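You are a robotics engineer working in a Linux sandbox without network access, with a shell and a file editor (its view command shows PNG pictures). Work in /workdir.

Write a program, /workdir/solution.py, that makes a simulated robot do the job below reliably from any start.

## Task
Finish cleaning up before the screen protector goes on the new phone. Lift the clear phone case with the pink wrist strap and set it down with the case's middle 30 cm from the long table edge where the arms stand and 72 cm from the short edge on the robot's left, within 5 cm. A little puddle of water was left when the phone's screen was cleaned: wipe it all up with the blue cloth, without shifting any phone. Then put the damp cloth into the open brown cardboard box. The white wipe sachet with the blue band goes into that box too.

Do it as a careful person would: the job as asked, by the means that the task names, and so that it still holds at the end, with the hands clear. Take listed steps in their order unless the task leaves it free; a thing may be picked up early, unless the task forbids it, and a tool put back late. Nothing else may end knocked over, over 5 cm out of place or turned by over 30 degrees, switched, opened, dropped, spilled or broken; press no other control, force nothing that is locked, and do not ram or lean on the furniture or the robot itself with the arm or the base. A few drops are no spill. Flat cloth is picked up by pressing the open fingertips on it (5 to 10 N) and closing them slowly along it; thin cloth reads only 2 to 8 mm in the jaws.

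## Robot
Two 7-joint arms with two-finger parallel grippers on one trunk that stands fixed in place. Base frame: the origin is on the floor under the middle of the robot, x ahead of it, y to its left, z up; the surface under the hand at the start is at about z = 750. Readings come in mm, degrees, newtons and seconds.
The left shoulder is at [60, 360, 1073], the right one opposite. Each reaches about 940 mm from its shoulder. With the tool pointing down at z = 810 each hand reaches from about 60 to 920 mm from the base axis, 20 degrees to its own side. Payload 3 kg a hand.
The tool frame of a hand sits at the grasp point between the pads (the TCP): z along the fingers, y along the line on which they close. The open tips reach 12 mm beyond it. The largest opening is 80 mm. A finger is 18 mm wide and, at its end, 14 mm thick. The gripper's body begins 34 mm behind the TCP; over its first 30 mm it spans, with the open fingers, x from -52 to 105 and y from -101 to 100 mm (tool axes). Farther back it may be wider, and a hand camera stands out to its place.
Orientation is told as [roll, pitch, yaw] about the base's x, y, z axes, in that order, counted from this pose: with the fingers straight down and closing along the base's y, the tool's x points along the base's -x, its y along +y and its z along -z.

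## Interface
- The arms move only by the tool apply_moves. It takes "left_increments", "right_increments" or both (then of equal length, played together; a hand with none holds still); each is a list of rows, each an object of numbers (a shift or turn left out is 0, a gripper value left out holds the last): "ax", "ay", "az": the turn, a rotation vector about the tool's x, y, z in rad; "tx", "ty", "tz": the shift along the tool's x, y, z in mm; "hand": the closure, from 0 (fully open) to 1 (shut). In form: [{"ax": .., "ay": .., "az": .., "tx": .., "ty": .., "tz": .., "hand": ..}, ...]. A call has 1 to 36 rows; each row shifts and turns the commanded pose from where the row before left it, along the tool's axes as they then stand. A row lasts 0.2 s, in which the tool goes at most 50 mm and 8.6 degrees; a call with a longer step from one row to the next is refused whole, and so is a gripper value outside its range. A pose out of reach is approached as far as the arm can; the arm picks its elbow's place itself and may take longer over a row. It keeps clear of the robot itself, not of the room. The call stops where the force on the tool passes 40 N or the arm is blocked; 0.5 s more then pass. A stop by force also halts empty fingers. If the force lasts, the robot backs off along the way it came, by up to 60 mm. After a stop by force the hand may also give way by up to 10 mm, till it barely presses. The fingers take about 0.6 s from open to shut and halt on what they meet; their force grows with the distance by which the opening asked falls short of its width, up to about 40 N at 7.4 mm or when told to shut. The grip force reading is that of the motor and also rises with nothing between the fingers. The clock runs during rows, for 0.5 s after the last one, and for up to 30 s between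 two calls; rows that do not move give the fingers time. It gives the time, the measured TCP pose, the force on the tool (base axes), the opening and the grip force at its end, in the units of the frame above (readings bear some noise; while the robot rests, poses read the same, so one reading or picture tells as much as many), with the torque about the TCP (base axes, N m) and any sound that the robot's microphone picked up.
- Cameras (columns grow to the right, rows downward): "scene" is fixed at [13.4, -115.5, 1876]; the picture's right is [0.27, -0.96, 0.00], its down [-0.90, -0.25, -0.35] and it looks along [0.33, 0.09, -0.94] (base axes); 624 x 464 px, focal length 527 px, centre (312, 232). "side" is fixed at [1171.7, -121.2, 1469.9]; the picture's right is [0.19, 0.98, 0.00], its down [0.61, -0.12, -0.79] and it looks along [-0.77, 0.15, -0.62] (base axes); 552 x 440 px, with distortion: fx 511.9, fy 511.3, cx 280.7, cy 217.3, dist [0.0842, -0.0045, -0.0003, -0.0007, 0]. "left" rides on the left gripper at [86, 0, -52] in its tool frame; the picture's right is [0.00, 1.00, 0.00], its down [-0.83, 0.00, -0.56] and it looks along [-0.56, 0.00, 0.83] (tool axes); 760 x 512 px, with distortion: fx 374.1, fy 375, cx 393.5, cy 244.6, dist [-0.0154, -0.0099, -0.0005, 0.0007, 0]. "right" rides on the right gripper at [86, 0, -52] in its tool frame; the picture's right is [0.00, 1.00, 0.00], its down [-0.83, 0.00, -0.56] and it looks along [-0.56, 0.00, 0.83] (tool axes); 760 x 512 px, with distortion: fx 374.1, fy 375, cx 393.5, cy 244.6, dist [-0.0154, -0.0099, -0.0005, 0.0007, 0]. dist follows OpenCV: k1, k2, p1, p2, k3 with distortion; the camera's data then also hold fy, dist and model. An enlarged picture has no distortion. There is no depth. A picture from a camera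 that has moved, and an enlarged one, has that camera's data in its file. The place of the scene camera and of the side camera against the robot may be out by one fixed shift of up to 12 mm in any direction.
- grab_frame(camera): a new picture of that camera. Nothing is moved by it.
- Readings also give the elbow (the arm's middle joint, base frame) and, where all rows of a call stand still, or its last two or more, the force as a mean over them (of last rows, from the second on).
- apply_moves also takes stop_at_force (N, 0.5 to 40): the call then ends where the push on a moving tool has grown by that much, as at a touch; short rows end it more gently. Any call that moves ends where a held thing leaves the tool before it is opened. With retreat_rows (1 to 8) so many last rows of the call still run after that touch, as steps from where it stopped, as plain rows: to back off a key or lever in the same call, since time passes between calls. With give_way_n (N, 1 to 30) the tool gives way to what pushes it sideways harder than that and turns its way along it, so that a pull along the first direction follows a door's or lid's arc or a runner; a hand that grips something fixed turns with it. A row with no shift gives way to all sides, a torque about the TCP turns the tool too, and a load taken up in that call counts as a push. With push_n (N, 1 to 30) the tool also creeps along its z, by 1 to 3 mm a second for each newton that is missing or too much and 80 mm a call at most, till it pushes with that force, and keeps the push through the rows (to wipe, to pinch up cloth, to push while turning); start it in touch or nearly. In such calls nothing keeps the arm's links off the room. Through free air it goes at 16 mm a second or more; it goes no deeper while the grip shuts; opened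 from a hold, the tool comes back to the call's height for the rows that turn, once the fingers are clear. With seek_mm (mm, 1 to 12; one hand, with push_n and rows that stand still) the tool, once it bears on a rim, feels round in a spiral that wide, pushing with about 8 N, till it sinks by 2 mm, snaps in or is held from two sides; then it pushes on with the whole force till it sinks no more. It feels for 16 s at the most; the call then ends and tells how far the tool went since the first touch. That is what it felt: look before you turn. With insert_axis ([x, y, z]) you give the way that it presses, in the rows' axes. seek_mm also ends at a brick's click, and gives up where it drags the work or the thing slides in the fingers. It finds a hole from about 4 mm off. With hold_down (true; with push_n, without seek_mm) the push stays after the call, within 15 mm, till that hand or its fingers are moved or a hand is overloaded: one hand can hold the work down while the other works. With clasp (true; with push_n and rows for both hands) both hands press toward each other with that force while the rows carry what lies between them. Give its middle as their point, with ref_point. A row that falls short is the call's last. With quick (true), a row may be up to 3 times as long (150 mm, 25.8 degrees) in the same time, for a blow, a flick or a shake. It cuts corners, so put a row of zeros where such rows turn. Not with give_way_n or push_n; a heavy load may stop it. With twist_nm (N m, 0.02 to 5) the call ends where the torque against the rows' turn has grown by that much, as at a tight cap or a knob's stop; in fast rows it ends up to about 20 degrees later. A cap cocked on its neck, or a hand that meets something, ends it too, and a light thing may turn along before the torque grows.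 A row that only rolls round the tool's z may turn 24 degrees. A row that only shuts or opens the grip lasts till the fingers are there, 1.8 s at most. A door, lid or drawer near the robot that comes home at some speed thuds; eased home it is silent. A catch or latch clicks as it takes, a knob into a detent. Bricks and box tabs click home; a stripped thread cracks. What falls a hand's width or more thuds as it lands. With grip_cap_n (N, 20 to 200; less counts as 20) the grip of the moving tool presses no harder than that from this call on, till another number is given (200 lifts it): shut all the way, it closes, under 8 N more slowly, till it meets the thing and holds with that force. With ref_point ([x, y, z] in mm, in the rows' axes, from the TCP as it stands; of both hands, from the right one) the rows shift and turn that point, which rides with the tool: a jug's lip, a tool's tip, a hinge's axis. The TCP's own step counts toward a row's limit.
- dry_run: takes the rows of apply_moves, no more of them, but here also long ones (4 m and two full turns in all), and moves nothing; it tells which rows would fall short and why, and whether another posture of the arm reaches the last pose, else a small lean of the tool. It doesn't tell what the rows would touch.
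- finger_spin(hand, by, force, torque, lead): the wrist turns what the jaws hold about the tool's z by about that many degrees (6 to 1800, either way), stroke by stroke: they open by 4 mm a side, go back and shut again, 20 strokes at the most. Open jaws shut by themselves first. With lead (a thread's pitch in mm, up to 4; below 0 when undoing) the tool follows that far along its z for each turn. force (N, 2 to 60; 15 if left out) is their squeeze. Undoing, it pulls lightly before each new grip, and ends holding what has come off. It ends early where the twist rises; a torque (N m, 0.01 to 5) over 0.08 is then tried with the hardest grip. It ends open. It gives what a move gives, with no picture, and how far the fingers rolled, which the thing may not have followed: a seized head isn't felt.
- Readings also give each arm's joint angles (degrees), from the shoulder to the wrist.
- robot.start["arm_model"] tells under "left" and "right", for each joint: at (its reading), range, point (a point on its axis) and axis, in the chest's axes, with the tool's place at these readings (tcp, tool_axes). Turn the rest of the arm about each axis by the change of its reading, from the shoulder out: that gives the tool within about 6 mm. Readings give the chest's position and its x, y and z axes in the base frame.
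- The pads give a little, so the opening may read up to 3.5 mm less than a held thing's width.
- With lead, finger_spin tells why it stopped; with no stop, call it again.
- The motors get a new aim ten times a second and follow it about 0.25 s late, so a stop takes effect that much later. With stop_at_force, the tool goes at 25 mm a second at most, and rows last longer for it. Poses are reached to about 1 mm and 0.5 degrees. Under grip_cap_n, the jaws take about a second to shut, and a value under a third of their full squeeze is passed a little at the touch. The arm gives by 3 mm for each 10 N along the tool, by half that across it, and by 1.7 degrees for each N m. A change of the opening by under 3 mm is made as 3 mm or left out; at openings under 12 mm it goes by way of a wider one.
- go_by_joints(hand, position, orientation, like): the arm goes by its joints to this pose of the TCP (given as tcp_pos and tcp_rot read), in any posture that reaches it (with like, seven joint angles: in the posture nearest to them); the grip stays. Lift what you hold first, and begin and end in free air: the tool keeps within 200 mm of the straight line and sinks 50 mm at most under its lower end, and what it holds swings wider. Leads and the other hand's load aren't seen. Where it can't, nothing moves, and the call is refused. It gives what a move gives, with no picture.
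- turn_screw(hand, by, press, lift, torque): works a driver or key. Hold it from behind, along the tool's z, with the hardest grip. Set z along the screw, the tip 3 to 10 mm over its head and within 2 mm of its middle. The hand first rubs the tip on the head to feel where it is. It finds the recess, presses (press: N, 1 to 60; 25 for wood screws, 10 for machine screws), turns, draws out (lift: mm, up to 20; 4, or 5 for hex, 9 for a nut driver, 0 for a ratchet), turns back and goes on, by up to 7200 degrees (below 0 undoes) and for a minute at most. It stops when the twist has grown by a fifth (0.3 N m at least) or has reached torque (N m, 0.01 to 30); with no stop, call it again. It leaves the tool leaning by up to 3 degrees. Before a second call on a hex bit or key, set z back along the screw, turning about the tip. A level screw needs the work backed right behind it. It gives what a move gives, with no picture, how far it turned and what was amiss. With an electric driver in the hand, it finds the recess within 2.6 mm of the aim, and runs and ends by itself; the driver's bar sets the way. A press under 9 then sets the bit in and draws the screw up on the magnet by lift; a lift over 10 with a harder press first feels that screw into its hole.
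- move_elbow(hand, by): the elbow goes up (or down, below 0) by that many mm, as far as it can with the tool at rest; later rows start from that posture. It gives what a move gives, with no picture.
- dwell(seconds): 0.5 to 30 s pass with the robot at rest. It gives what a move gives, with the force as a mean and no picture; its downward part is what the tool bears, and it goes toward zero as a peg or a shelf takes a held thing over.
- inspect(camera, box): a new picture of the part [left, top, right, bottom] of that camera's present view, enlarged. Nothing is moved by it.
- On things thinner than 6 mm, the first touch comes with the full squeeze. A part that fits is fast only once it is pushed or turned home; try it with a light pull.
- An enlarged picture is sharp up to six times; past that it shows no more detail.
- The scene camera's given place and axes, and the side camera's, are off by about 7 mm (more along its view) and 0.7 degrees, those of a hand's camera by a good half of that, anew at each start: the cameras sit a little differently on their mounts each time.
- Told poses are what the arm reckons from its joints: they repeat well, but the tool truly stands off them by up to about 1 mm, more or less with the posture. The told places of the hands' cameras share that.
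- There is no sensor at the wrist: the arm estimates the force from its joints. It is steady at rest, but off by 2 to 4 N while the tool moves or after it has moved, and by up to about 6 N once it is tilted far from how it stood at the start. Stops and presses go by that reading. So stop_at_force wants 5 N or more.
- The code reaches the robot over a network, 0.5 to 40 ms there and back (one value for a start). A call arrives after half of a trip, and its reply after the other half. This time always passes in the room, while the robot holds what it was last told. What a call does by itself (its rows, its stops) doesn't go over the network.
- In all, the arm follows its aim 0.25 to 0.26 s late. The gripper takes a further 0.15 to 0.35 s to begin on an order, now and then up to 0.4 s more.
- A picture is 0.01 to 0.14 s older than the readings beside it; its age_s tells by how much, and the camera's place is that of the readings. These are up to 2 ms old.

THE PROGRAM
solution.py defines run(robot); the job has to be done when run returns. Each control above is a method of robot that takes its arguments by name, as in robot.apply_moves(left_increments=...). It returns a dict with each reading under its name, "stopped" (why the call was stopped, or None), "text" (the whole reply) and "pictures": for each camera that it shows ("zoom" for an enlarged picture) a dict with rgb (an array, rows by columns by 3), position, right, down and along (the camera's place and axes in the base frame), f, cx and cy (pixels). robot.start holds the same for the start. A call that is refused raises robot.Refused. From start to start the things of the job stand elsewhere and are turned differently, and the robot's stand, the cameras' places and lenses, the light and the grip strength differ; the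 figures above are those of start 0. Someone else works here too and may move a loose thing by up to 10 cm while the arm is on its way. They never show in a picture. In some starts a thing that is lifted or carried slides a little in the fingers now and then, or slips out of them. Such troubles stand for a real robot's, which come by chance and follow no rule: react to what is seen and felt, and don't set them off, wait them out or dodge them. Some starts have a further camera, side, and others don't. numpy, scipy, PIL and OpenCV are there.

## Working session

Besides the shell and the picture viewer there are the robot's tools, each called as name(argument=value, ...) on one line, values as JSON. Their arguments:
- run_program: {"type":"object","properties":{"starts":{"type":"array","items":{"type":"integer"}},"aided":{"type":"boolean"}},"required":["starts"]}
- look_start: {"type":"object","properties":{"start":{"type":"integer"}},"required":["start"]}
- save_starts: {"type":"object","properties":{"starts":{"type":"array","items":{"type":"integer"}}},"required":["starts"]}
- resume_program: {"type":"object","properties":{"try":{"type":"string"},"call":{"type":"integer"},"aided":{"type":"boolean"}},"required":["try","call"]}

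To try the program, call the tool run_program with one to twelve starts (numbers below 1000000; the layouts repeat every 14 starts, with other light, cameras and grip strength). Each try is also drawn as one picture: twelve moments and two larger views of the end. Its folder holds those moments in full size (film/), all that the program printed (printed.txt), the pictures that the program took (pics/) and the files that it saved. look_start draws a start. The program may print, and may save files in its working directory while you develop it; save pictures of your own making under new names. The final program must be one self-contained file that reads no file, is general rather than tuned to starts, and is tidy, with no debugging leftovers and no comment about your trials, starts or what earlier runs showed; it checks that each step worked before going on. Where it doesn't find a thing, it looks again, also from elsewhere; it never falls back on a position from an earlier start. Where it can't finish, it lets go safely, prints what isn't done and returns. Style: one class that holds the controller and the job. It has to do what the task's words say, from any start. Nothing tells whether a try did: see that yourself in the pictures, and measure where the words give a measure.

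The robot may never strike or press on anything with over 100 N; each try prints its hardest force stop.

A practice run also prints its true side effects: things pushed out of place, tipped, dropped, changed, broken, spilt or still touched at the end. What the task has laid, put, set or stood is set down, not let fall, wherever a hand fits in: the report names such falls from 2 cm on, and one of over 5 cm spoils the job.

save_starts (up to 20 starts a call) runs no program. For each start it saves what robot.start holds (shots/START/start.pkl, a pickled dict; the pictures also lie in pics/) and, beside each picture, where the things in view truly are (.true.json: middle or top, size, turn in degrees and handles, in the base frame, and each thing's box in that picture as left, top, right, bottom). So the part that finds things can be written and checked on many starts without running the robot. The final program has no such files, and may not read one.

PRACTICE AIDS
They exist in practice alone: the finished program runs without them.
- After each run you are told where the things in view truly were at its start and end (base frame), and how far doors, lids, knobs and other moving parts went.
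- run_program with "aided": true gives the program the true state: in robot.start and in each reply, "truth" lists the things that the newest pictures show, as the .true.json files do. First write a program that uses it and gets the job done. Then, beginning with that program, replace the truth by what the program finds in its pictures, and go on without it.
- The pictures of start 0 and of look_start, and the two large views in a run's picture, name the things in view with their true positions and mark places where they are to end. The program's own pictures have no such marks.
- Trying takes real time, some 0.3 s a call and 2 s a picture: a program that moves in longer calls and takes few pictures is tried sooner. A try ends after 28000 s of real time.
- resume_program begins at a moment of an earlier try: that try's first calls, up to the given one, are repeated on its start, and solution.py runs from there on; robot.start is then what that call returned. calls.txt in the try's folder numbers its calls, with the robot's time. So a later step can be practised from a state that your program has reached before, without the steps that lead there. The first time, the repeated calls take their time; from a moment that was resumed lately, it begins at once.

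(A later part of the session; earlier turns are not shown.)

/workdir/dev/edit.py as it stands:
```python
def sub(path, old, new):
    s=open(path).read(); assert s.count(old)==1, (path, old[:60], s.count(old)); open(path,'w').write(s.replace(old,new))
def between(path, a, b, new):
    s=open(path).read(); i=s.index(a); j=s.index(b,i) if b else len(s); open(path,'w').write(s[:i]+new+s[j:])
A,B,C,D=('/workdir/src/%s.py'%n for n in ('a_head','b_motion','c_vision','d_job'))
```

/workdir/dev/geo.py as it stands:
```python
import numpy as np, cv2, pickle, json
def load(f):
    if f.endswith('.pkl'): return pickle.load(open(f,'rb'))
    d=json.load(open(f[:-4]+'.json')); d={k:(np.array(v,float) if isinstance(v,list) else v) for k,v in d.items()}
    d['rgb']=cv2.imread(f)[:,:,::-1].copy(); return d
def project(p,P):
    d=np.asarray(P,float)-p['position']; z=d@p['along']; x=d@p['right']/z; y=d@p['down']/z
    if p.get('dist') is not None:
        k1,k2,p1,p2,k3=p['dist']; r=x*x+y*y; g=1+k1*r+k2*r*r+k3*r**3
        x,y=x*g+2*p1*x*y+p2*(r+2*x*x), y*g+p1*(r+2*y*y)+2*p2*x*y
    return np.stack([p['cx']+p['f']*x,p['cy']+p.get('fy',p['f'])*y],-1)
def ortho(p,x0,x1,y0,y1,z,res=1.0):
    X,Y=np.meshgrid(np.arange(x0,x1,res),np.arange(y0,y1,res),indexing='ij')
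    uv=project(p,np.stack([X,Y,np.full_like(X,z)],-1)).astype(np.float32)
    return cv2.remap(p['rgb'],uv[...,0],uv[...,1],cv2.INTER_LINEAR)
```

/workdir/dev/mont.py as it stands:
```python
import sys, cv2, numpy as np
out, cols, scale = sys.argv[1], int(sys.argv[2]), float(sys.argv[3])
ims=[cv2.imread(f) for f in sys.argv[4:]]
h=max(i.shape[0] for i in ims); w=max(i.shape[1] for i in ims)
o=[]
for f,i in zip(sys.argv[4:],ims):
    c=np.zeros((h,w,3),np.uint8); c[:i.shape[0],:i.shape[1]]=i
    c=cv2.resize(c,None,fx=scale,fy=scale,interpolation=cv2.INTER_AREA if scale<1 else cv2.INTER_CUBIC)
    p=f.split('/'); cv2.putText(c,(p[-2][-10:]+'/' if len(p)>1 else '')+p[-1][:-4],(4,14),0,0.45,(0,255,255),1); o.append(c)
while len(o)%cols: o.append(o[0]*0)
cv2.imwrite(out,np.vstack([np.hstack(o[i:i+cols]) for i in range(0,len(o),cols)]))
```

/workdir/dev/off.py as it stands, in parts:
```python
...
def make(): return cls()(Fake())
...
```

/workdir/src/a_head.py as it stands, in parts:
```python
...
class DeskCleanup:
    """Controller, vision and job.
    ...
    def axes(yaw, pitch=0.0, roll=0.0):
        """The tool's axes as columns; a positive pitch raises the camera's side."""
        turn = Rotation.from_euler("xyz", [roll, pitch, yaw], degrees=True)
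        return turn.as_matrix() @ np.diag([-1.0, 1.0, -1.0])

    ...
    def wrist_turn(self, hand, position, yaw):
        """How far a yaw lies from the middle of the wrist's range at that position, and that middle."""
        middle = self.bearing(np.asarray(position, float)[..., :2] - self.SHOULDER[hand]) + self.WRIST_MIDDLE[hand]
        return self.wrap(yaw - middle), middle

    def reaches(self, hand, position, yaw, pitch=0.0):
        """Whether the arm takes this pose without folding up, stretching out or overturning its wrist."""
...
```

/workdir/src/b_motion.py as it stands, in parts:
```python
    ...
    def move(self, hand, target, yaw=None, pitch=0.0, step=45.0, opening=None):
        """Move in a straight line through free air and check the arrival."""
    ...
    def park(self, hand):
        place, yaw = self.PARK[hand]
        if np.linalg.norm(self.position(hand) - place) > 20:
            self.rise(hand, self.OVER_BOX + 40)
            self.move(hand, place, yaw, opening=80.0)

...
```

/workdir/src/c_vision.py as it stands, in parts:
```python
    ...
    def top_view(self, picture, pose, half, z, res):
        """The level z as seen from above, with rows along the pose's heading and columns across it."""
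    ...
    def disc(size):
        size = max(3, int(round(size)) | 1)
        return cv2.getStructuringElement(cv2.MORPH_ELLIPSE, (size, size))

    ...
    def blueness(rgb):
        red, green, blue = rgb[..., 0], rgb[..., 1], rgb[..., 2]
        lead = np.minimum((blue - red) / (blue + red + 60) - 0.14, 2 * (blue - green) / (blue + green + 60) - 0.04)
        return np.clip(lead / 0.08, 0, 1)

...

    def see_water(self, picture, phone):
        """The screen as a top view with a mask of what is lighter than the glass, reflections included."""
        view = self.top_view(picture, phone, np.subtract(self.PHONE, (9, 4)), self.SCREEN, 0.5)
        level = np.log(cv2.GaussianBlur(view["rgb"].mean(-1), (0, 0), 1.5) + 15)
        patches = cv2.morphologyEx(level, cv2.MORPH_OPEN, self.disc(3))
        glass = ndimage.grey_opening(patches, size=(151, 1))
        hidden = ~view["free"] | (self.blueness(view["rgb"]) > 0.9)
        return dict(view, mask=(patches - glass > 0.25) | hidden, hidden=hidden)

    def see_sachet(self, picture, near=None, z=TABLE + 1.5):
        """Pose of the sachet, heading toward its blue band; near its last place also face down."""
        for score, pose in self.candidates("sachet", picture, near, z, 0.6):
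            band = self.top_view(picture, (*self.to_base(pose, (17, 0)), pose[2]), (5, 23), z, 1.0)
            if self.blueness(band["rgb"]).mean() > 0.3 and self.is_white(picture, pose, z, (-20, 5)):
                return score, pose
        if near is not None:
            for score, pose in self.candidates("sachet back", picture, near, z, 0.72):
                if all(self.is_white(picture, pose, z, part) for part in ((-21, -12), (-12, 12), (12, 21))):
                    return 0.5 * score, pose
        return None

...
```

View /workdir/view/m1.png

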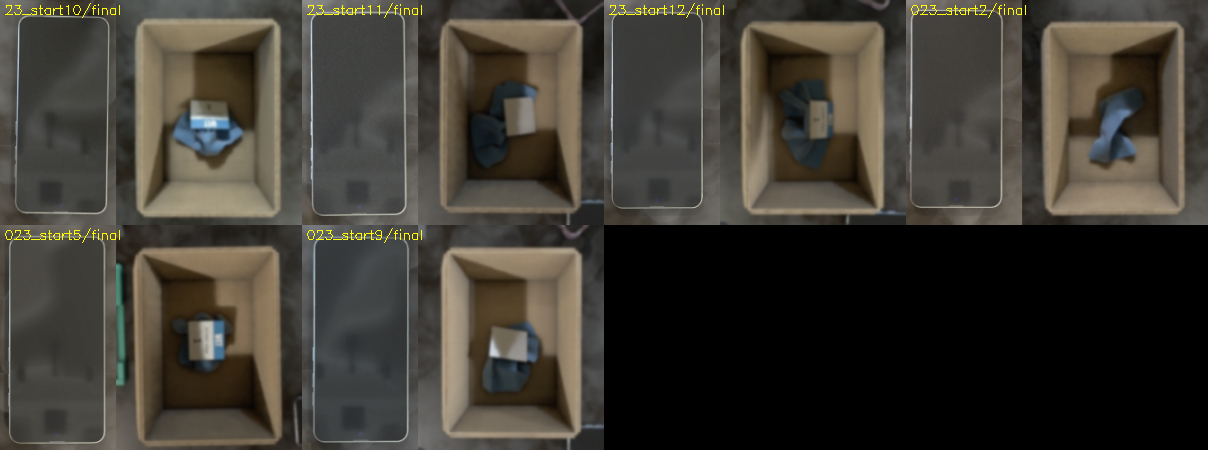

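```bash
cd /workdir; python3 dev/mont.py view/m2.png 1 0.7 runs/023_start5/screens.png runs/023_start10/screens.png; python3 -c "
import cv2
for s in (5,10): print(cv2.imread('runs/023_start%d/screens.png'%s).shape)"; cat runs/023_start5/printed.txt runs/023_start10/printed.txt runs/023_start2/printed.txt; sed -n 1,200p runs/023_start5/trace.txt | cut -c1-220 | grep -v calibrate | sed -n 18,60p
```

```text
(289, 2948, 3)
(289, 2278, 3)
Trouble: water is left on the phone
Trouble: the left hand does not reach its aim
Trouble: water is left on the phone
Trouble: the sachet has been moved
Not done: wiping the phone
table [250.0, 446.0, 0.0] clock 590.2
Trouble: the case slipped out of the fingers
Trouble: water is left on the phone
Trouble: the sachet slipped out of the fingers
Trouble: the sachet slipped out of the fingers
All done.
table [254.0, 399.0, 0.0] clock 638.6
Trouble: the right hand does not reach its aim
Trouble: the sachet has been moved
Trouble: the left hand does not reach its aim
Trouble: the left hand does not reach its aim
Trouble: the left hand does not reach its aim
Trouble: the left hand does not reach its aim
Trouble: the left hand does not reach its aim
Trouble: the left hand does not reach its aim
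Not done: putting the sachet into the box
table [203.4, 351.2, -0.5] clock 572.3
156 touch_down -> 773.6
197 check_screen -> 738mm2 [448.4, 150.6, 0.0] 
197 plan_sweep -> (345.0,n=13) [[35,-2],[35,23],[63,23],[63,15],[35,15],[35,6],[63,6],[63,-2],[35,-2],[35,-11],[63,-11],[59,-19],[35,-19]]
209 touch_down -> 774.1
237 check_screen -> 138mm2 [448.4, 150.6, 0.0] 
237 plan_sweep -> (0.0,n=7) [[41,22],[41,28],[63,28],[63,22],[41,22],[41,17],[63,17]]
248 touch_down -> 773.5
273 check_screen -> 95mm2 [448.4, 150.6, 0.0] 
292 cloth_clings -> False
295 find(cloth) -> ([359.9, 320.6, 44.2],pic)
301 hover(left,cloth) -> [356.2, 324.7, 35.0]
316 find(cloth) -> ([360.9, 321.4, 41.9],pic)
320 hover(left,cloth) -> None
327 touch_down -> 764.3
338 stop: stopped in row 3 (left hand): the force on the tool passed its limit at 40 N (the readings are from after the  67.0
348 take(left,cloth) -> None open 7.1
354 check_screen -> 0mm2 [450.4, 147.6, -0.6] 
366 check_screen -> 514mm2 [449.4, 148.6, -0.6] 
366 plan_sweep -> (14.4,n=11) [[40,12],[41,28],[63,28],[63,20],[40,20],[40,12],[63,12],[63,5],[40,5],[41,-3],[63,-3]]
377 touch_down -> 773.8
399 check_screen -> 458mm2 [450.4, 148.6, 0.0] 
399 plan_sweep -> (345.0,n=13) [[41,10],[41,28],[63,28],[63,22],[41,22],[41,16],[63,16],[63,10],[41,10],[41,4],[63,4],[61,-2],[41,-2]]
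411 touch_down -> 773.8
432 check_screen -> 412mm2 [450.4, 150.6, 0.0] 
448 cloth_clings -> False
453 shows_in_box(cloth) -> False
457 find(cloth) -> ([352.6, 335.0, 18.4],pic)
460 hover(left,cloth) -> None
467 touch_down -> 764.7
478 take(left,cloth) -> None open 2.7
488 hover_over_box -> None [659.0, 16.0, 86.0]
496 cloth_clings -> False
498 shows_in_box(cloth) -> True
507 find(sachet) -> ([360.4, -217.4, 178.5],pic)
513 ! hover RuntimeError('the sachet has been moved') 
521 find(sachet) -> ([424.4, -196.4, 163.0],pic)
527 hover(right,sachet) -> [423.4, -197.4, 163.0]
532 touch_down -> 762.4
535 take(right,sachet) -> None open 49.0
550 hover_over_box -> None [659.0, 16.0, 86.0]
568 shows_in_box(sachet) -> True
577 find(case) -> ([549.0, -274.0, -150.2],pic)
```

View /workdir/view/m2.png

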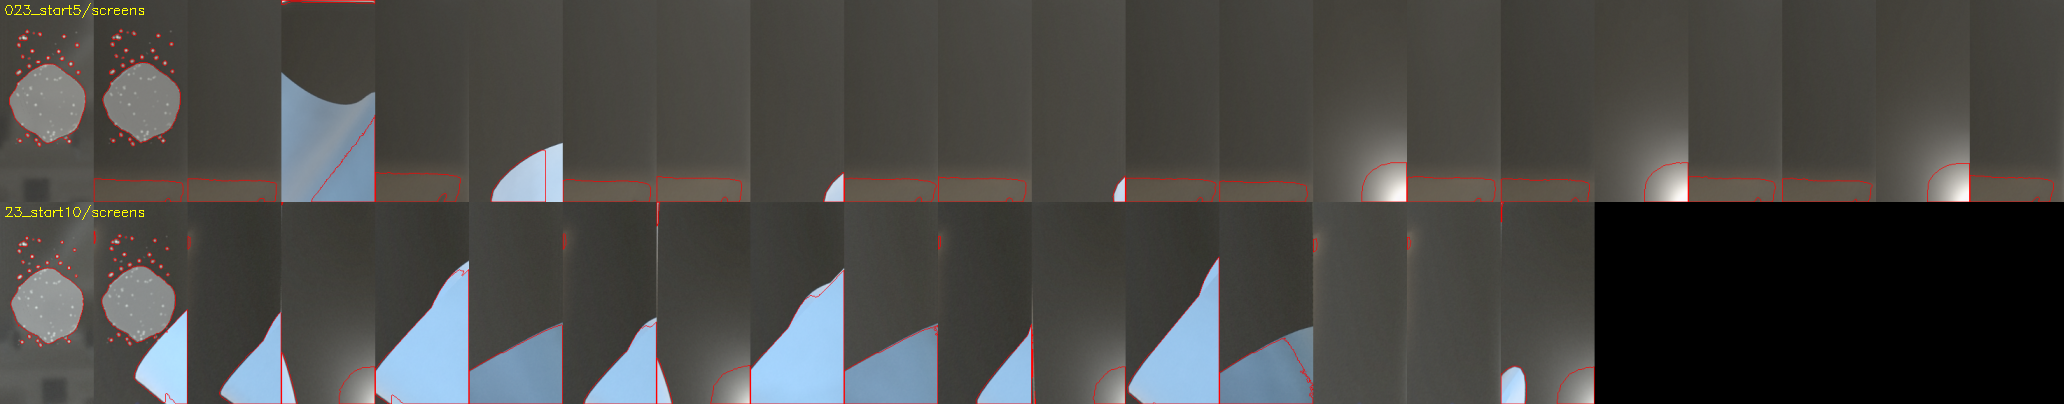

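```bash
cd /workdir; grep -h -A1 "slipped" runs/02[0-3]_start*/trace.txt | grep -v '^--' | cut -c1-200; grep -l slipped runs/*/printed.txt | tr '\n' ' '; echo; sed -n 1,5p runs/023_start2/calls.txt | cut -c1-300; awk '{print}' runs/023_start2/calls.txt | cut -c1-160 | awk -F'[ ]+' '{print}' | grep -n "" | sed -n '125,190p'
```

```text
74 ! play RuntimeError('the case slipped out of the fingers') {'left': ([266.9, -148.6, 915.7], 0.0), 'right': ([327.3, -649.3, 1147.5], 80.0)}
     None
250 ! play RuntimeError('the sachet slipped out of the fingers') {'left': ([332.7, 650.7, 1147.7], 80.1), 'right': ([541.5, -114.5, 893.4], 0.0)}
     None
98 ! play RuntimeError('the case slipped out of the fingers') {'left': ([459.3, -299.7, 839.5], 0.0), 'right': ([332.0, -650.2, 1147.8], 80.0)}
     None
459 ! play RuntimeError('the sachet slipped out of the fingers') {'left': ([283.8, 89.7, 781.7], 0.0), 'right': ([329.1, -649.8, 1150.1], 79.6)}
     None
532 ! play RuntimeError('the sachet slipped out of the fingers') {'left': ([360.8, 49.8, 956.0], 0.0), 'right': ([331.2, -651.0, 1150.0], 79.6)}
     None
532 ! hover_over_box RuntimeError('the sachet slipped out of the fingers') 
541 shows_in_box(sachet) -> False
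64 ! play RuntimeError('the case slipped out of the fingers') {'left': ([627.9, 172.8, 914.7], 0.0), 'right': ([328.2, -648.0, 1150.6], 79.9)}
     None
394 ! play RuntimeError('the sachet slipped out of the fingers') {'left': ([328.5, 649.0, 1148.8], 79.9), 'right': ([489.7, -138.4, 968.1], 0.0)}
     None
394 ! hover_over_box RuntimeError('the sachet slipped out of the fingers') 
396 shows_in_box(sachet) -> False
448 ! play RuntimeError('the sachet slipped out of the fingers') {'left': ([328.5, 649.0, 1148.8], 79.9), 'right': ([622.9, -141.1, 1083.6], 0.0)}
     None
448 ! hover_over_box RuntimeError('the sachet slipped out of the fingers') 
450 shows_in_box(sachet) -> True
120 ! play RuntimeError('the case slipped out of the fingers') {'left': ([330.4, 650.1, 1150.8], 80.0), 'right': ([404.1, -269.1, 903.6], 0.0)}
     None
64 ! play RuntimeError('the case slipped out of the fingers') {'left': ([327.7, 649.1, 1150.0], 80.0), 'right': ([576.9, 174.2, 794.9], 0.0)}
     None
345 ! play RuntimeError('the sachet slipped out of the fingers') {'left': ([329.7, 649.3, 1149.8], 79.8), 'right': ([340.0, -63.2, 860.9], 10.4)}
     None
396 ! play RuntimeError('the sachet slipped out of the fingers') {'left': ([329.5, 649.4, 1149.8], 79.8), 'right': ([528.7, -117.5, 993.7], 0.0)}
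     None
396 ! hover_over_box RuntimeError('the sachet slipped out of the fingers') 
399 shows_in_box(sachet) -> False
runs/019_start9/printed.txt runs/020_start10/printed.txt runs/020_start8/printed.txt runs/023_start10/printed.txt runs/023_start11/printed.txt runs/023_start12/printed.txt runs/023_start9/printed.txt 
1 2.8 s apply_moves
2 4.5 s apply_moves
3 4.6 s grab_frame
4 6.1 s apply_moves
5 6.2 s grab_frame
125:125 277.5 s apply_moves
126:126 278.8 s apply_moves
127:127 279.8 s apply_moves
128:128 280.7 s apply_moves
129:129 281.6 s apply_moves
130:130 282.9 s apply_moves
131:131 288.6 s apply_moves
132:132 289.9 s apply_moves
133:133 291.2 s dwell
134:134 292.7 s apply_moves
135:135 294.8 s apply_moves
136:136 296.1 s apply_moves
137:137 299.1 s go_by_joints
138:138 301.2 s apply_moves
139:139 304.6 s apply_moves
140:140 304.7 s grab_frame
141:141 307.2 s apply_moves
142:142 307.2 s grab_frame
143:143 308.5 s apply_moves
144:144 311.1 s apply_moves
145:145 317.8 s apply_moves
146:146 319.8 s apply_moves
147:147 319.9 s grab_frame
148:148 321.6 s apply_moves
149:149 326.1 s apply_moves
150:150 328.2 s apply_moves
151:151 329.6 s apply_moves
152:152 330.5 s apply_moves
153:153 331.4 s apply_moves
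154:154 332.4 s apply_moves
155:155 333.5 s apply_moves
156:156 339.2 s apply_moves
157:157 340.6 s apply_moves
158:158 341.8 s dwell
159:159 343.3 s apply_moves
160:160 345.3 s apply_moves
161:161 346.6 s apply_moves
162:162 349.4 s go_by_joints
163:163 352.4 s apply_moves
164:164 355.7 s apply_moves
165:165 355.8 s grab_frame
166:166 358.2 s apply_moves
167:167 358.2 s grab_frame
168:168 359.5 s apply_moves
169:169 362.1 s apply_moves
170:170 368.6 s apply_moves
171:171 371.4 s apply_moves
172:172 371.4 s grab_frame
173:173 373.1 s apply_moves
174:174 377.9 s apply_moves
175:175 379.9 s apply_moves
176:176 381.2 s apply_moves
177:177 382.1 s apply_moves
178:178 383.1 s apply_moves
179:179 384.0 s apply_moves
180:180 385.2 s apply_moves
181:181 390.9 s apply_moves
182:182 392.2 s apply_moves
183:183 393.5 s dwell
184:184 394.8 s apply_moves
185:185 396.9 s apply_moves
186:186 398.2 s apply_moves
187:187 401.2 s go_by_joints
188:188 403.4 s apply_moves
189:189 407.5 s apply_moves
190:190 407.6 s grab_frame
```

```bash
cd /workdir; grep -rl dry_run --include=*.py . | head; grep -rh -i "fall short\|falls short\|fell short\|would" runs/*/printed.txt | cut -c1-400 | sort | uniq -c | sort -rn | head -12; ls dev; ls runs/023_start2 runs/023_start2/pics | head -80; grep -v calibrate runs/023_start2/trace.txt | sed -n 20,32p | cut -c1-200
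```

```text
./dev/e1.py
./runs/002_start0/solution.py
      1 {'stopped': None, 'text': 'left hand would fall short: row 1 (row 1: the arm would meet the other arm; short by 370.0 mm and 0.0 degrees; no clear posture reaches the last pose from here)', 'left hand would fall short': 'row 1 (row 1: the arm would meet the other arm; short by 370.0 mm and 0.0 degrees; no clear posture reaches the last pose from here)', 'truth': [{'name': 'clear phone case', 'cent
base.py
e1.py
e10.py
e2.py
e3.py
e4.py
e5.py
e6.py
e7.py
e8.py
e9.py
edit.py
f1.py
f2.py
fit.py
geo.py
mont.py
off.py
show.sh
t1.py
t10.py
t11.py
t12.py
t13.py
t2.py
t3.py
t4.py
t5.py
t6.py
t7.py
t8.py
t9.py
trace.py
runs/023_start2:
box1.pkl
box10.pkl
box5.pkl
box6.pkl
box7.pkl
box8.pkl
box9.pkl
calls.txt
film
film.png
final.png
pics
printed.txt
screens.png
solution.py
trace.txt
water2.pkl
water3.pkl
water4.pkl

runs/023_start2/pics:
000_left.json
000_left.png
000_right.json
000_right.png
000_scene.json
000_scene.png
000_side.json
000_side.png
003_left.json
003_left.png
006_left.json
006_left.png
010_right.json
010_right.png
012_right.json
012_right.png
014_right.json
014_right.png
018_left.json
018_left.png
021_left.json
021_left.png
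028_right.json
028_right.png
052_right.json
052_right.png
054_right.json
054_right.png
060_left.json
060_left.png
061_zoom.json
061_zoom.png
063_left.json
063_left.png
067_left.json
067_left.png
081_left.json
081_left.png
082_zoom.json
082_zoom.png
099_left.json
099_left.png
100_zoom.json
100_zoom.png
104_left.json
104_left.png
106_left.json
106_left.png
115_left.json
115_left.png
120_right.json
120_right.png
122_right.json
122_right.png
134_right.json
134_right.png
138_right.json
138_right.png
211 cloth_clings -> False
222 shows_in_box(cloth) -> True
224 find(sachet) -> ([336.5, -318.6, 3.0],pic)
231 ! hover RuntimeError('the right hand does not reach its aim') 
243 find(sachet) -> ([335.5, -318.6, 3.0],pic)
249 ! hover RuntimeError('the sachet has been moved') 
258 find(sachet) -> ([257.5, -298.6, 5.5],pic)
270 hover(left,sachet) -> [255.5, -298.6, 6.0]
276 touch_down -> 762.3
278 take(left,sachet) -> None open 54.2
305 shows_in_box(sachet) -> False
307 find(sachet) -> ([258.1, -299.8, 5.5],pic)
320 hover(left,sachet) -> [256.1, -298.8, 6.0]
```

```bash
cd /workdir; cat build.sh; cp solution.py dev/solution_023.py; cat src/a_head.py src/b_motion.py src/c_vision.py src/d_job.py > /tmp/base.py; cat /tmp/base.py - > solution.py <<'EOF'


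def run(robot):
    import time, pickle
    c = DeskCleanup(robot)
    for h in c.SHOULDER: c.park(h)
    hand = "right"
    c.move(hand, (420, -300, 1010), 0.0, 34.0)
    out = []
    def rows_for(way):
        rows, start, angles = [], c.position(hand), c.state[hand + "_tcp_rot"]
        marks = []
        for position, yaw, pitch in way:
            position = np.array(position, float)
            roll0, pitch0, yaw0 = angles
            first = np.array([sum(c.wrist_turn(hand, start, yaw0)), pitch0, roll0])
            last = np.array([sum(c.wrist_turn(hand, position, yaw)), pitch, 0.0])
            n = int(np.ceil(max(np.linalg.norm(position - start) / 100, np.linalg.norm(last - first) / 20, 1)))
            frame = c.axes(*first)
            for k in range(1, n + 1):
                fol = c.axes(*(first + (last - first) * k / n))
                rows.append(dict(zip(("tx", "ty", "tz", "ax", "ay", "az"), map(float, (*(frame.T @ (position - start) / n), *Rotation.from_matrix(frame.T @ fol).as_rotvec())))))
                frame = fol
            start, angles = position, (0.0, pitch, yaw)
            marks.append(len(rows))
        return rows, marks
    t0 = time.time()
    for x in (230, 260, 300, 340, 400):
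        for y in (-440, -360, -300, -220, -140, -50, 50, 150, 250, 300):
            for yaw in range(-180, 180, 45):
                if abs(c.wrist_turn(hand, (x, y), yaw)[0]) > 150: continue
                rows, marks = rows_for([((x, y, 1010), yaw, 0), ((x, y, 762), yaw, 0), ((x, y, 762), yaw, 32), ((x, y, 860), yaw, 0)])
                r = robot.dry_run(right_increments=rows)
                out.append((x, y, yaw, marks, r["text"], bool(c.reaches(hand, (x, y, 762), yaw)), bool(c.reaches(hand, (x, y, 762), yaw, 32))))
    print({k: v for k, v in r.items() if k != 'pictures'})
    pickle.dump(out, open("dry.pkl", "wb"))
    print(len(out), time.time() - t0, c.robot.dwell(seconds=0.5)["clock"])
EOF
```

```text
#!/bin/sh
cd /workdir
if [ "$1" = trace ]; then cat src/[a-z]_*.py dev/trace.py > solution.py; else cat src/[a-z]_*.py > solution.py; fi
python3 -m py_compile solution.py && wc -l solution.py
```

run_program(starts=[2])

```text
start 2: the program ran to its end; ended at 23 s after 330 calls; force stops 0; side effects: none; picture: runs/024_start2/film.png
truly, at the start (base frame, mm): clear phone case middle [572.0, 234.0, 758.0], turned -133.0 degrees; clear middle patch top [500.0, -370.0, 750.0], turned -90.0 degrees; wet wipe sachet middle [335.0, -318.0, 751.0], turned -86.0 degrees; open cardboard box middle [536.0, -150.0, 815.0], turned -175.0 degrees; microfibre cloth middle [344.0, 218.0, 751.0], its own corners [[262.0, 288.0, 751.0], [274.0, 141.0, 751.0], [421.0, 149.0, 751.0], [409.0, 296.0, 751.0]], 100% lying open; strap collar middle [647.0, 158.0, 756.0], turned to -0.8 degrees (shut -95.0, open 95.0); wrist strap middle [643.0, 103.0, 754.0]; screen protector middle [536.0, 254.0, 751.0], turned -170.0 degrees; backing film middle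 [540.0, 255.0, 751.0], turned -170.0 degrees; paper sleeve middle [534.0, 269.0, 752.0]
truly, at the end (base frame, mm): clear phone case middle [572.0, 234.0, 758.0], turned -133.0 degrees; clear middle patch top [500.0, -370.0, 750.0], turned -90.0 degrees; wet wipe sachet middle [335.0, -318.0, 751.0], turned -86.0 degrees; open cardboard box middle [536.0, -150.0, 815.0], turned -175.0 degrees; microfibre cloth middle [344.0, 218.0, 751.0], its own corners [[262.0, 288.0, 751.0], [274.0, 141.0, 751.0], [421.0, 149.0, 751.0], [409.0, 296.0, 751.0]], 100% lying open; card holder middle [461.0, -557.0, 752.0], turned -92.0 degrees; triangle card middle [419.0, -581.0, 751.0], turned -54.0 degrees; trapezium card middle [336.0, -591.0, 750.0], turned -86.0 degrees; circle card middle [400.0, -603.0, 750.0], turned -90.0 degrees; new phone power key middle [412.0, 12.0, 756.0], slid to -0.0 (shut 0.0, open 1.0); new phone volume down key middle [433.0, 12.0, 756.0], slid to -0.0 (shut 0.0, open 1.0); star card middle [359.0, -613.0, 751.0], turned -90.0 degrees; felt squeegee middle [759.0, -285.0, 753.0], turned -78.0 degrees; new phone middle [400.0, 50.0, 755.0], turned -90.0 degrees
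truly, parts that move: strap collar turns from -95 (shut) to 95 (open) degrees: -0.8 at the start, -0.8 to -0.8 on the way, -0.8 at the end; new phone power key slides from 0 (shut) to 1 (open) mm: -0 at the start, -0 to -0 on the way, -0 at the end; new phone volume down key slides from 0 (shut) to 1 (open) mm: -0 at the start, -0 to -0 on the way, -0 at the end
{'stopped': None, 'text': 'every row is in reach', 'every row is in reach': ''}
326 180.2047040462494 22.6
```

```bash
cd /workdir; python3 - <<'EOF'
import pickle,re,collections
out=pickle.load(open('runs/024_start2/dry.pkl','rb'))
why=collections.Counter()
tab=collections.defaultdict(dict)
for x,y,yaw,marks,text,m0,m1 in out:
    if 'every' in text: s='.'
    else:
        r=int(re.search(r'\(row (\d+)',text).group(1)); st=sum(r>m for m in marks)
        w=re.search(r'\(row \d+: ([^;]*)',text).group(1); why[w]+=1
        s='TDSU'[st]+str(list(why).index(w))
    tab[x,y][yaw]=s+('' if m0 and m1 else 'x')
print(why); print(list(why))
print('          ',' '.join('%5d'%a for a in range(-180,180,45)))
for k in tab: print('%4d %5d'%k,' '.join('%5s'%tab[k].get(a,'') for a in range(-180,180,45)))
print([o[4] for o in out if 'every' not in o[4]][:3])
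EOF
```

```text
Counter({'joint 2, 4 at its end (1 is at the shoulder)': 58, "the arm would meet the robot's body": 24, 'the arm would meet the other arm': 9, 'joint 4 at its end (1 is at the shoulder)': 7, 'the arm is stretched': 7, 'joint 4, 6 at its end (1 is at the shoulder)': 1, 'joint 3, 7 at its end (1 is at the shoulder)': 1, "the arm can't take that pose from this posture": 1})
['joint 2, 4 at its end (1 is at the shoulder)', "the arm would meet the robot's body", 'joint 4 at its end (1 is at the shoulder)', 'the arm would meet the other arm', 'joint 4, 6 at its end (1 is at the shoulder)', 'joint 3, 7 at its end (1 is at the shoulder)', 'the arm is stretched', "the arm can't take that pose from this posture"]
            -180  -135   -90   -45     0    45    90   135
 230  -440               T0x   T0x   T0x   T0x   T0x   T0x
 230  -360   T1x         T2x   T1x   T1x   T2x   T1x   T0x
 230  -300   T0x               T0x   T0x   T0x   T0x   T0x
 230  -220   D0x   D0x         D0x   D0x   D0x   D0x   D0x
 230  -140    .x   D2x           .     .     .     .     .
 230   -50     .     .                 .     .     .     .
 230    50     .     .                 .     .     .     .
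 230   150     .     .                 .     .     .     .
 230   250    S1    D1                T3    D1    T3    S3
 230   300    S3    D1   T3x          T3   D1x   T3x    S3
 260  -440               D0x   D0x   D0x   D0x   D0x   D0x
 260  -360   D0x         T1x   T1x   T1x   T1x   T1x   D0x
 260  -300   D0x               D0x   D0x   D0x   D0x   D0x
 260  -220   D0x   D1x         D0x   D0x   D0x   D0x   D0x
 260  -140    .x   S4x           .     .     .     .     .
 260   -50     .     .          .x     .     .     .     .
 260    50     .     .                 .     .     .     .
 260   150     .     .                 .     .     .     .
 260   250     .     .                 .     .     .     .
 260   300     .    S1                 .    .x   S1x    S3
 300  -440                D0    D0    D0    D0   D0x   D0x
 300  -360   D1x         D0x   D0x   D0x   D0x   D0x   D0x
 300  -300   D1x         D0x   D0x   D0x   D0x   D0x   D0x
 300  -220   D5x   D1x           .     .     .     .     .
 300  -140     .   U1x           .     .     .     .     .
 300   -50     .     .           .     .     .     .     .
 300    50     .     .          .x     .     .     .     .
 300   150     .     .                 .     .     .     .
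 300   250     .     .                 .     .     .     .
 300   300     .     .                 .   S6x   S6x     .
 340  -440                 .     .     .     .    D2   D2x
 340  -360   D1x           .     .     .     .     .    .x
 340  -300   D2x          .x     .     .     .     .   D2x
 340  -220   U7x                 .     .     .     .     .
 340  -140     .    .x           .     .     .     .     .
 340   -50     .     .           .     .     .     .     .
 340    50     .     .          .x     .     .     .     .
 340   150     .     .                 .     .     .     .
 340   250     .     .                 .    .x    .x     .
 340   300     .     .                 .   S6x   S6x     .
 400  -440    .x           .     .     .     .     .     .
 400  -360   U1x           .     .     .     .     .     .
 400  -300   U1x          .x     .     .     .     .     .
 400  -220     .                 .     .     .     .     .
 400  -140     .    .x           .     .     .     .     .
 400   -50     .     .           .     .     .     .     .
 400    50     .     .           .     .     .     .     .
 400   150     .     .          .x     .     .     .     .
 400   250     .     .                 .   S6x    .x     .
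 400   300     .     .                .x   S6x   S6x    .x
['right hand would fall short: row 5, 6, 7, 8, 9, 10, 11, 12 (row 5: joint 2, 4 at its end (1 is at the shoulder); short by 13.0 mm and 5.0 degrees; another posture of the arm reaches the last pose)', 'right hand would fall short: row 3, 4, 5, 6, 7, 8, 9, 10 (row 3: joint 2, 4 at its end (1 is at the shoulder); short by 12.0 mm and 3.0 degrees; another posture of the arm reaches the last pose)', 'right hand would fall short: row 3, 4, 5, 6, 7, 8, 9, 10 (row 3: joint 2, 4 at its end (1 is at the shoulder); short by 11.0 mm and 2.0 degrees; another posture of the arm reaches the last pose)']
```

```bash
cd /workdir; cat dev/off.py | head -40; python3 - <<'EOF'
import pickle,glob,re,numpy as np,cv2
from scipy import ndimage
for d in sorted(glob.glob('runs/023_*'))+sorted(glob.glob('runs/020_*')):
    for f in sorted(glob.glob(d+'/box*.pkl'),key=lambda f:int(re.search(r'box(\d+)',f).group(1)))[:3]:
        view,box,table=pickle.load(open(f,'rb'))
        if 'grid' not in view: continue
        inside=(np.abs(view['grid'])<np.array([105,77.5])-3).all(-1)
        r,g,b=cv2.split(view['rgb']); t=(b-r)/(b+r+20)
        s=''
        for th in (0.15,0.05,0.0,-0.05):
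            labels,_=ndimage.label((t>th)&view['free'])
            P=[labels==l for l in np.unique(labels[inside]) if l]
            c=max(P,key=np.count_nonzero,default=labels<0)
            s+=' | %5d %.2f'%(c.sum(),inside[c].mean() if c.any() else 0)
        print(f[5:],np.round(np.percentile(t[inside],[5,50,80,99]),2),s)
EOF
```

```text
import sys, glob, json, pickle, time, numpy as np, cv2
sys.path.insert(0,'/workdir/dev')
from geo import load
from scipy.spatial.transform import Rotation as Rot
def cls():
    ns={}; exec(''.join(open(f).read() for f in sorted(glob.glob('/workdir/src/[a-z]_*.py'))),ns); return ns['DeskCleanup']
class Fake: start={'left_joint angles':[0]*7,'right_joint angles':[0]*7}; Refused=ValueError
def make(): return cls()(Fake())
def fm(c,p,opening=80.,ref=None):
    "finger mask from the camera's own pose"
    q=ref or p
    A=np.stack([q['right'],q['down'],q['along']],1); B=np.array([[0,1,0],[-.83,0,-.56],[-.56,0,.83]]).T
    U,_,V=np.linalg.svd(A@B.T); R=U@V; pos=q['position']-R@np.array([86,0,-52.])
    e=Rot.from_matrix(R@np.diag([-1.,1,-1])).as_euler('xyz',degrees=True)
    c.grips={}; c.state={'h_tcp_pos':pos,'h_tcp_rot':list(e),'h_opening':opening}
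    return c.prepare(p,'h')
def data(s): 
    d=glob.glob(f'/workdir/runs/01[56]_start{s}')[0]; return d,json.load(open(d+'/truth.json'))
def pic(c,path,opening=80.):
    d=json.load(open(path[:-4]+'.json')); p={k:(np.array(v,float) if isinstance(v,list) and k!='model' else v) for k,v in d.items()}
    p['rgb']=cv2.imread(path)[...,::-1].copy(); return fm(c,p,opening)
023_start10/box1.pkl [-0.38 -0.21 -0.16 -0.12]  |     0 0.00 |     0 0.00 |     0 0.00 |     0 0.00
023_start10/box19.pkl [-0.37 -0.2  -0.14  0.34]  |  2420 1.00 |  2747 1.00 |  2882 1.00 |  2973 1.00
023_start10/box20.pkl [-0.37 -0.2  -0.14  0.34]  |  2392 1.00 |  2743 1.00 |  2868 1.00 |  2959 1.00
023_start11/box1.pkl [-0.39 -0.24 -0.17 -0.11]  |     0 0.00 |     0 0.00 |     0 0.00 |     0 0.00
023_start11/box8.pkl [-0.37 -0.22 -0.13  0.2 ]  |   446 1.00 |  2985 1.00 |  3352 1.00 |  3501 1.00
023_start11/box9.pkl [-0.37 -0.22 -0.13  0.2 ]  |   425 1.00 |  2961 1.00 |  3362 1.00 |  3499 1.00
023_start12/box1.pkl [-0.39 -0.25 -0.18 -0.12]  |     0 0.00 |     0 0.00 |     0 0.00 |     0 0.00
023_start12/box8.pkl [-0.36 -0.23 -0.12  0.15]  |   158 1.00 |  1489 1.00 |  3410 1.00 |  3920 1.00
023_start12/box9.pkl [-0.36 -0.23 -0.12  0.14]  |   152 1.00 |  1785 1.00 |  3362 1.00 |  3914 1.00
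023_start2/box1.pkl [-0.39 -0.24 -0.18 -0.11]  |     0 0.00 |     0 0.00 |     0 0.00 |     0 0.00
023_start2/box5.pkl [-0.36 -0.21 -0.15  0.27]  |  1809 1.00 |  2505 1.00 |  2702 1.00 |  2856 1.00
023_start2/box6.pkl [-0.34 -0.21 -0.15  0.27]  |  1820 1.00 |  2515 1.00 |  2708 1.00 |  2869 1.00
023_start5/box1.pkl [-0.44 -0.27 -0.23 -0.11]  |     0 0.00 |     0 0.00 |     0 0.00 |     0 0.00
023_start5/box24.pkl [-0.44 -0.27 -0.24 -0.11]  |     0 0.00 |     0 0.00 |     0 0.00 |     0 0.00
023_start5/box25.pkl [-0.4  -0.26 -0.17  0.22]  |   958 1.00 |  2000 1.00 |  2393 1.00 |  2658 1.00
023_start9/box1.pkl [-0.37 -0.21 -0.16 -0.12]  |     0 0.00 |     0 0.00 |     0 0.00 |     0 0.00
023_start9/box6.pkl [-0.36 -0.2  -0.14  0.28]  |  1012 1.00 |  2633 1.00 |  3067 1.00 |  3317 1.00
023_start9/box7.pkl [-0.36 -0.2  -0.14  0.27]  |  1009 1.00 |  2607 1.00 |  3068 1.00 |  5352 0.00
020_start0/box1.pkl [-0.37 -0.22 -0.16 -0.07]  |     0 0.00 |     0 0.00 |     0 0.00 |    13 1.00
020_start0/box7.pkl [-0.36 -0.2  -0.09  0.21]  |  1128 1.00 |  3498 1.00 |  4035 1.00 |  4867 0.00
020_start0/box8.pkl [-0.35 -0.2  -0.09  0.2 ]  |  1098 1.00 |  3114 1.00 |  3435 1.00 |  4863 0.00
020_start10/box1.pkl [-0.38 -0.21 -0.16 -0.12]  |     0 0.00 |     0 0.00 |     0 0.00 |     0 0.00
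020_start10/box10.pkl [-0.33 -0.18 -0.14  0.32]  |  2775 1.00 |  3782 1.00 |  4016 1.00 |  4173 1.00
020_start10/box11.pkl [-0.33 -0.17 -0.13  0.35]  |  1773 1.00 |  2018 1.00 |  2329 1.00 |  4023 1.00
020_start12/box1.pkl [-0.39 -0.25 -0.18 -0.12]  |     0 0.00 |     0 0.00 |     0 0.00 |     0 0.00
020_start8/box1.pkl [-0.38 -0.22 -0.17 -0.13]  |     0 0.00 |     0 0.00 |     0 0.00 |     0 0.00
020_start8/box6.pkl [-0.35 -0.2  -0.14  0.33]  |  2647 1.00 |  3273 1.00 |  3457 1.00 |  3628 1.00
020_start8/box7.pkl [-0.35 -0.21 -0.13  0.34]  |  1767 1.00 |  2032 1.00 |  3276 1.00 |  3686 1.00
```

```bash
cd /workdir; cat > /tmp/e.py <<'EOF'
exec(open('dev/edit.py').read())
between(C,'    def see_water(self','    def see_sachet(self','''    def see_water(self, picture, phone):
        """The screen as a top view with masks of the water and of what the hand and the cloth hide.

        Water is lighter than the glass and sharply bounded, while reflections fade out softly.
        """
        view = self.top_view(picture, phone, np.subtract(self.PHONE, (9, 4)), self.SCREEN, 0.5)
        rgb = cv2.GaussianBlur(view["rgb"], (0, 0), 1.5)
        level = cv2.morphologyEx(np.log(rgb.mean(-1) + 15), cv2.MORPH_OPEN, self.disc(3))
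        hidden = cv2.dilate(np.uint8(~view["free"] | (self.blueness(rgb) > 0.05)), self.disc(7)) > 0
        light = (level - ndimage.grey_opening(level, size=(151, 1)) > 0.25) & ~hidden
        slope = np.hypot(*np.gradient(level))
        labels, _ = ndimage.label(light)
        border = (cv2.erode(np.uint8(light | hidden), self.disc(3)) == 0) & light
        soft = [label for label in np.unique(labels[border]) if np.percentile(slope[border & (labels == label)], 70) < 0.035]
        return dict(view, mask=light & ~np.isin(labels, soft), hidden=hidden)

''')
EOF
python3 /tmp/e.py; cat > dev/t14.py <<'EOF'
import sys; sys.path.insert(0,'dev')
from off import *
import re
c=make(); rows=[]
for d in sys.argv[1:]:
    tiles=[]
    for f in sorted(glob.glob(d+'/water*.pkl'),key=lambda f:int(re.search(r'water(\d+)',f).group(1)))[:22]:
        p,ph=pickle.load(open(f,'rb')); v=c.see_water(p,ph)
        im=np.clip(255*(v['rgb']/255)**0.6,0,255).astype(np.uint8)[...,::-1].copy()
        for k,col in (('mask',(0,0,255)),('hidden',(0,255,0))):
            cv2.drawContours(im,cv2.findContours(v[k].astype(np.uint8),cv2.RETR_LIST,cv2.CHAIN_APPROX_NONE)[0],-1,col,2)
        tiles.append(im)
    rows+=tiles
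n=24; rows+=[rows[0]*0]*(-len(rows)%n)
im=np.vstack([np.hstack(rows[i:i+n]) for i in range(0,len(rows),n)])
cv2.imwrite('view/m2.png',cv2.resize(im,None,fx=.55,fy=.55,interpolation=cv2.INTER_AREA))
EOF
python3 dev/t14.py runs/023_start* runs/020_start*
```

```text
(no output)
```

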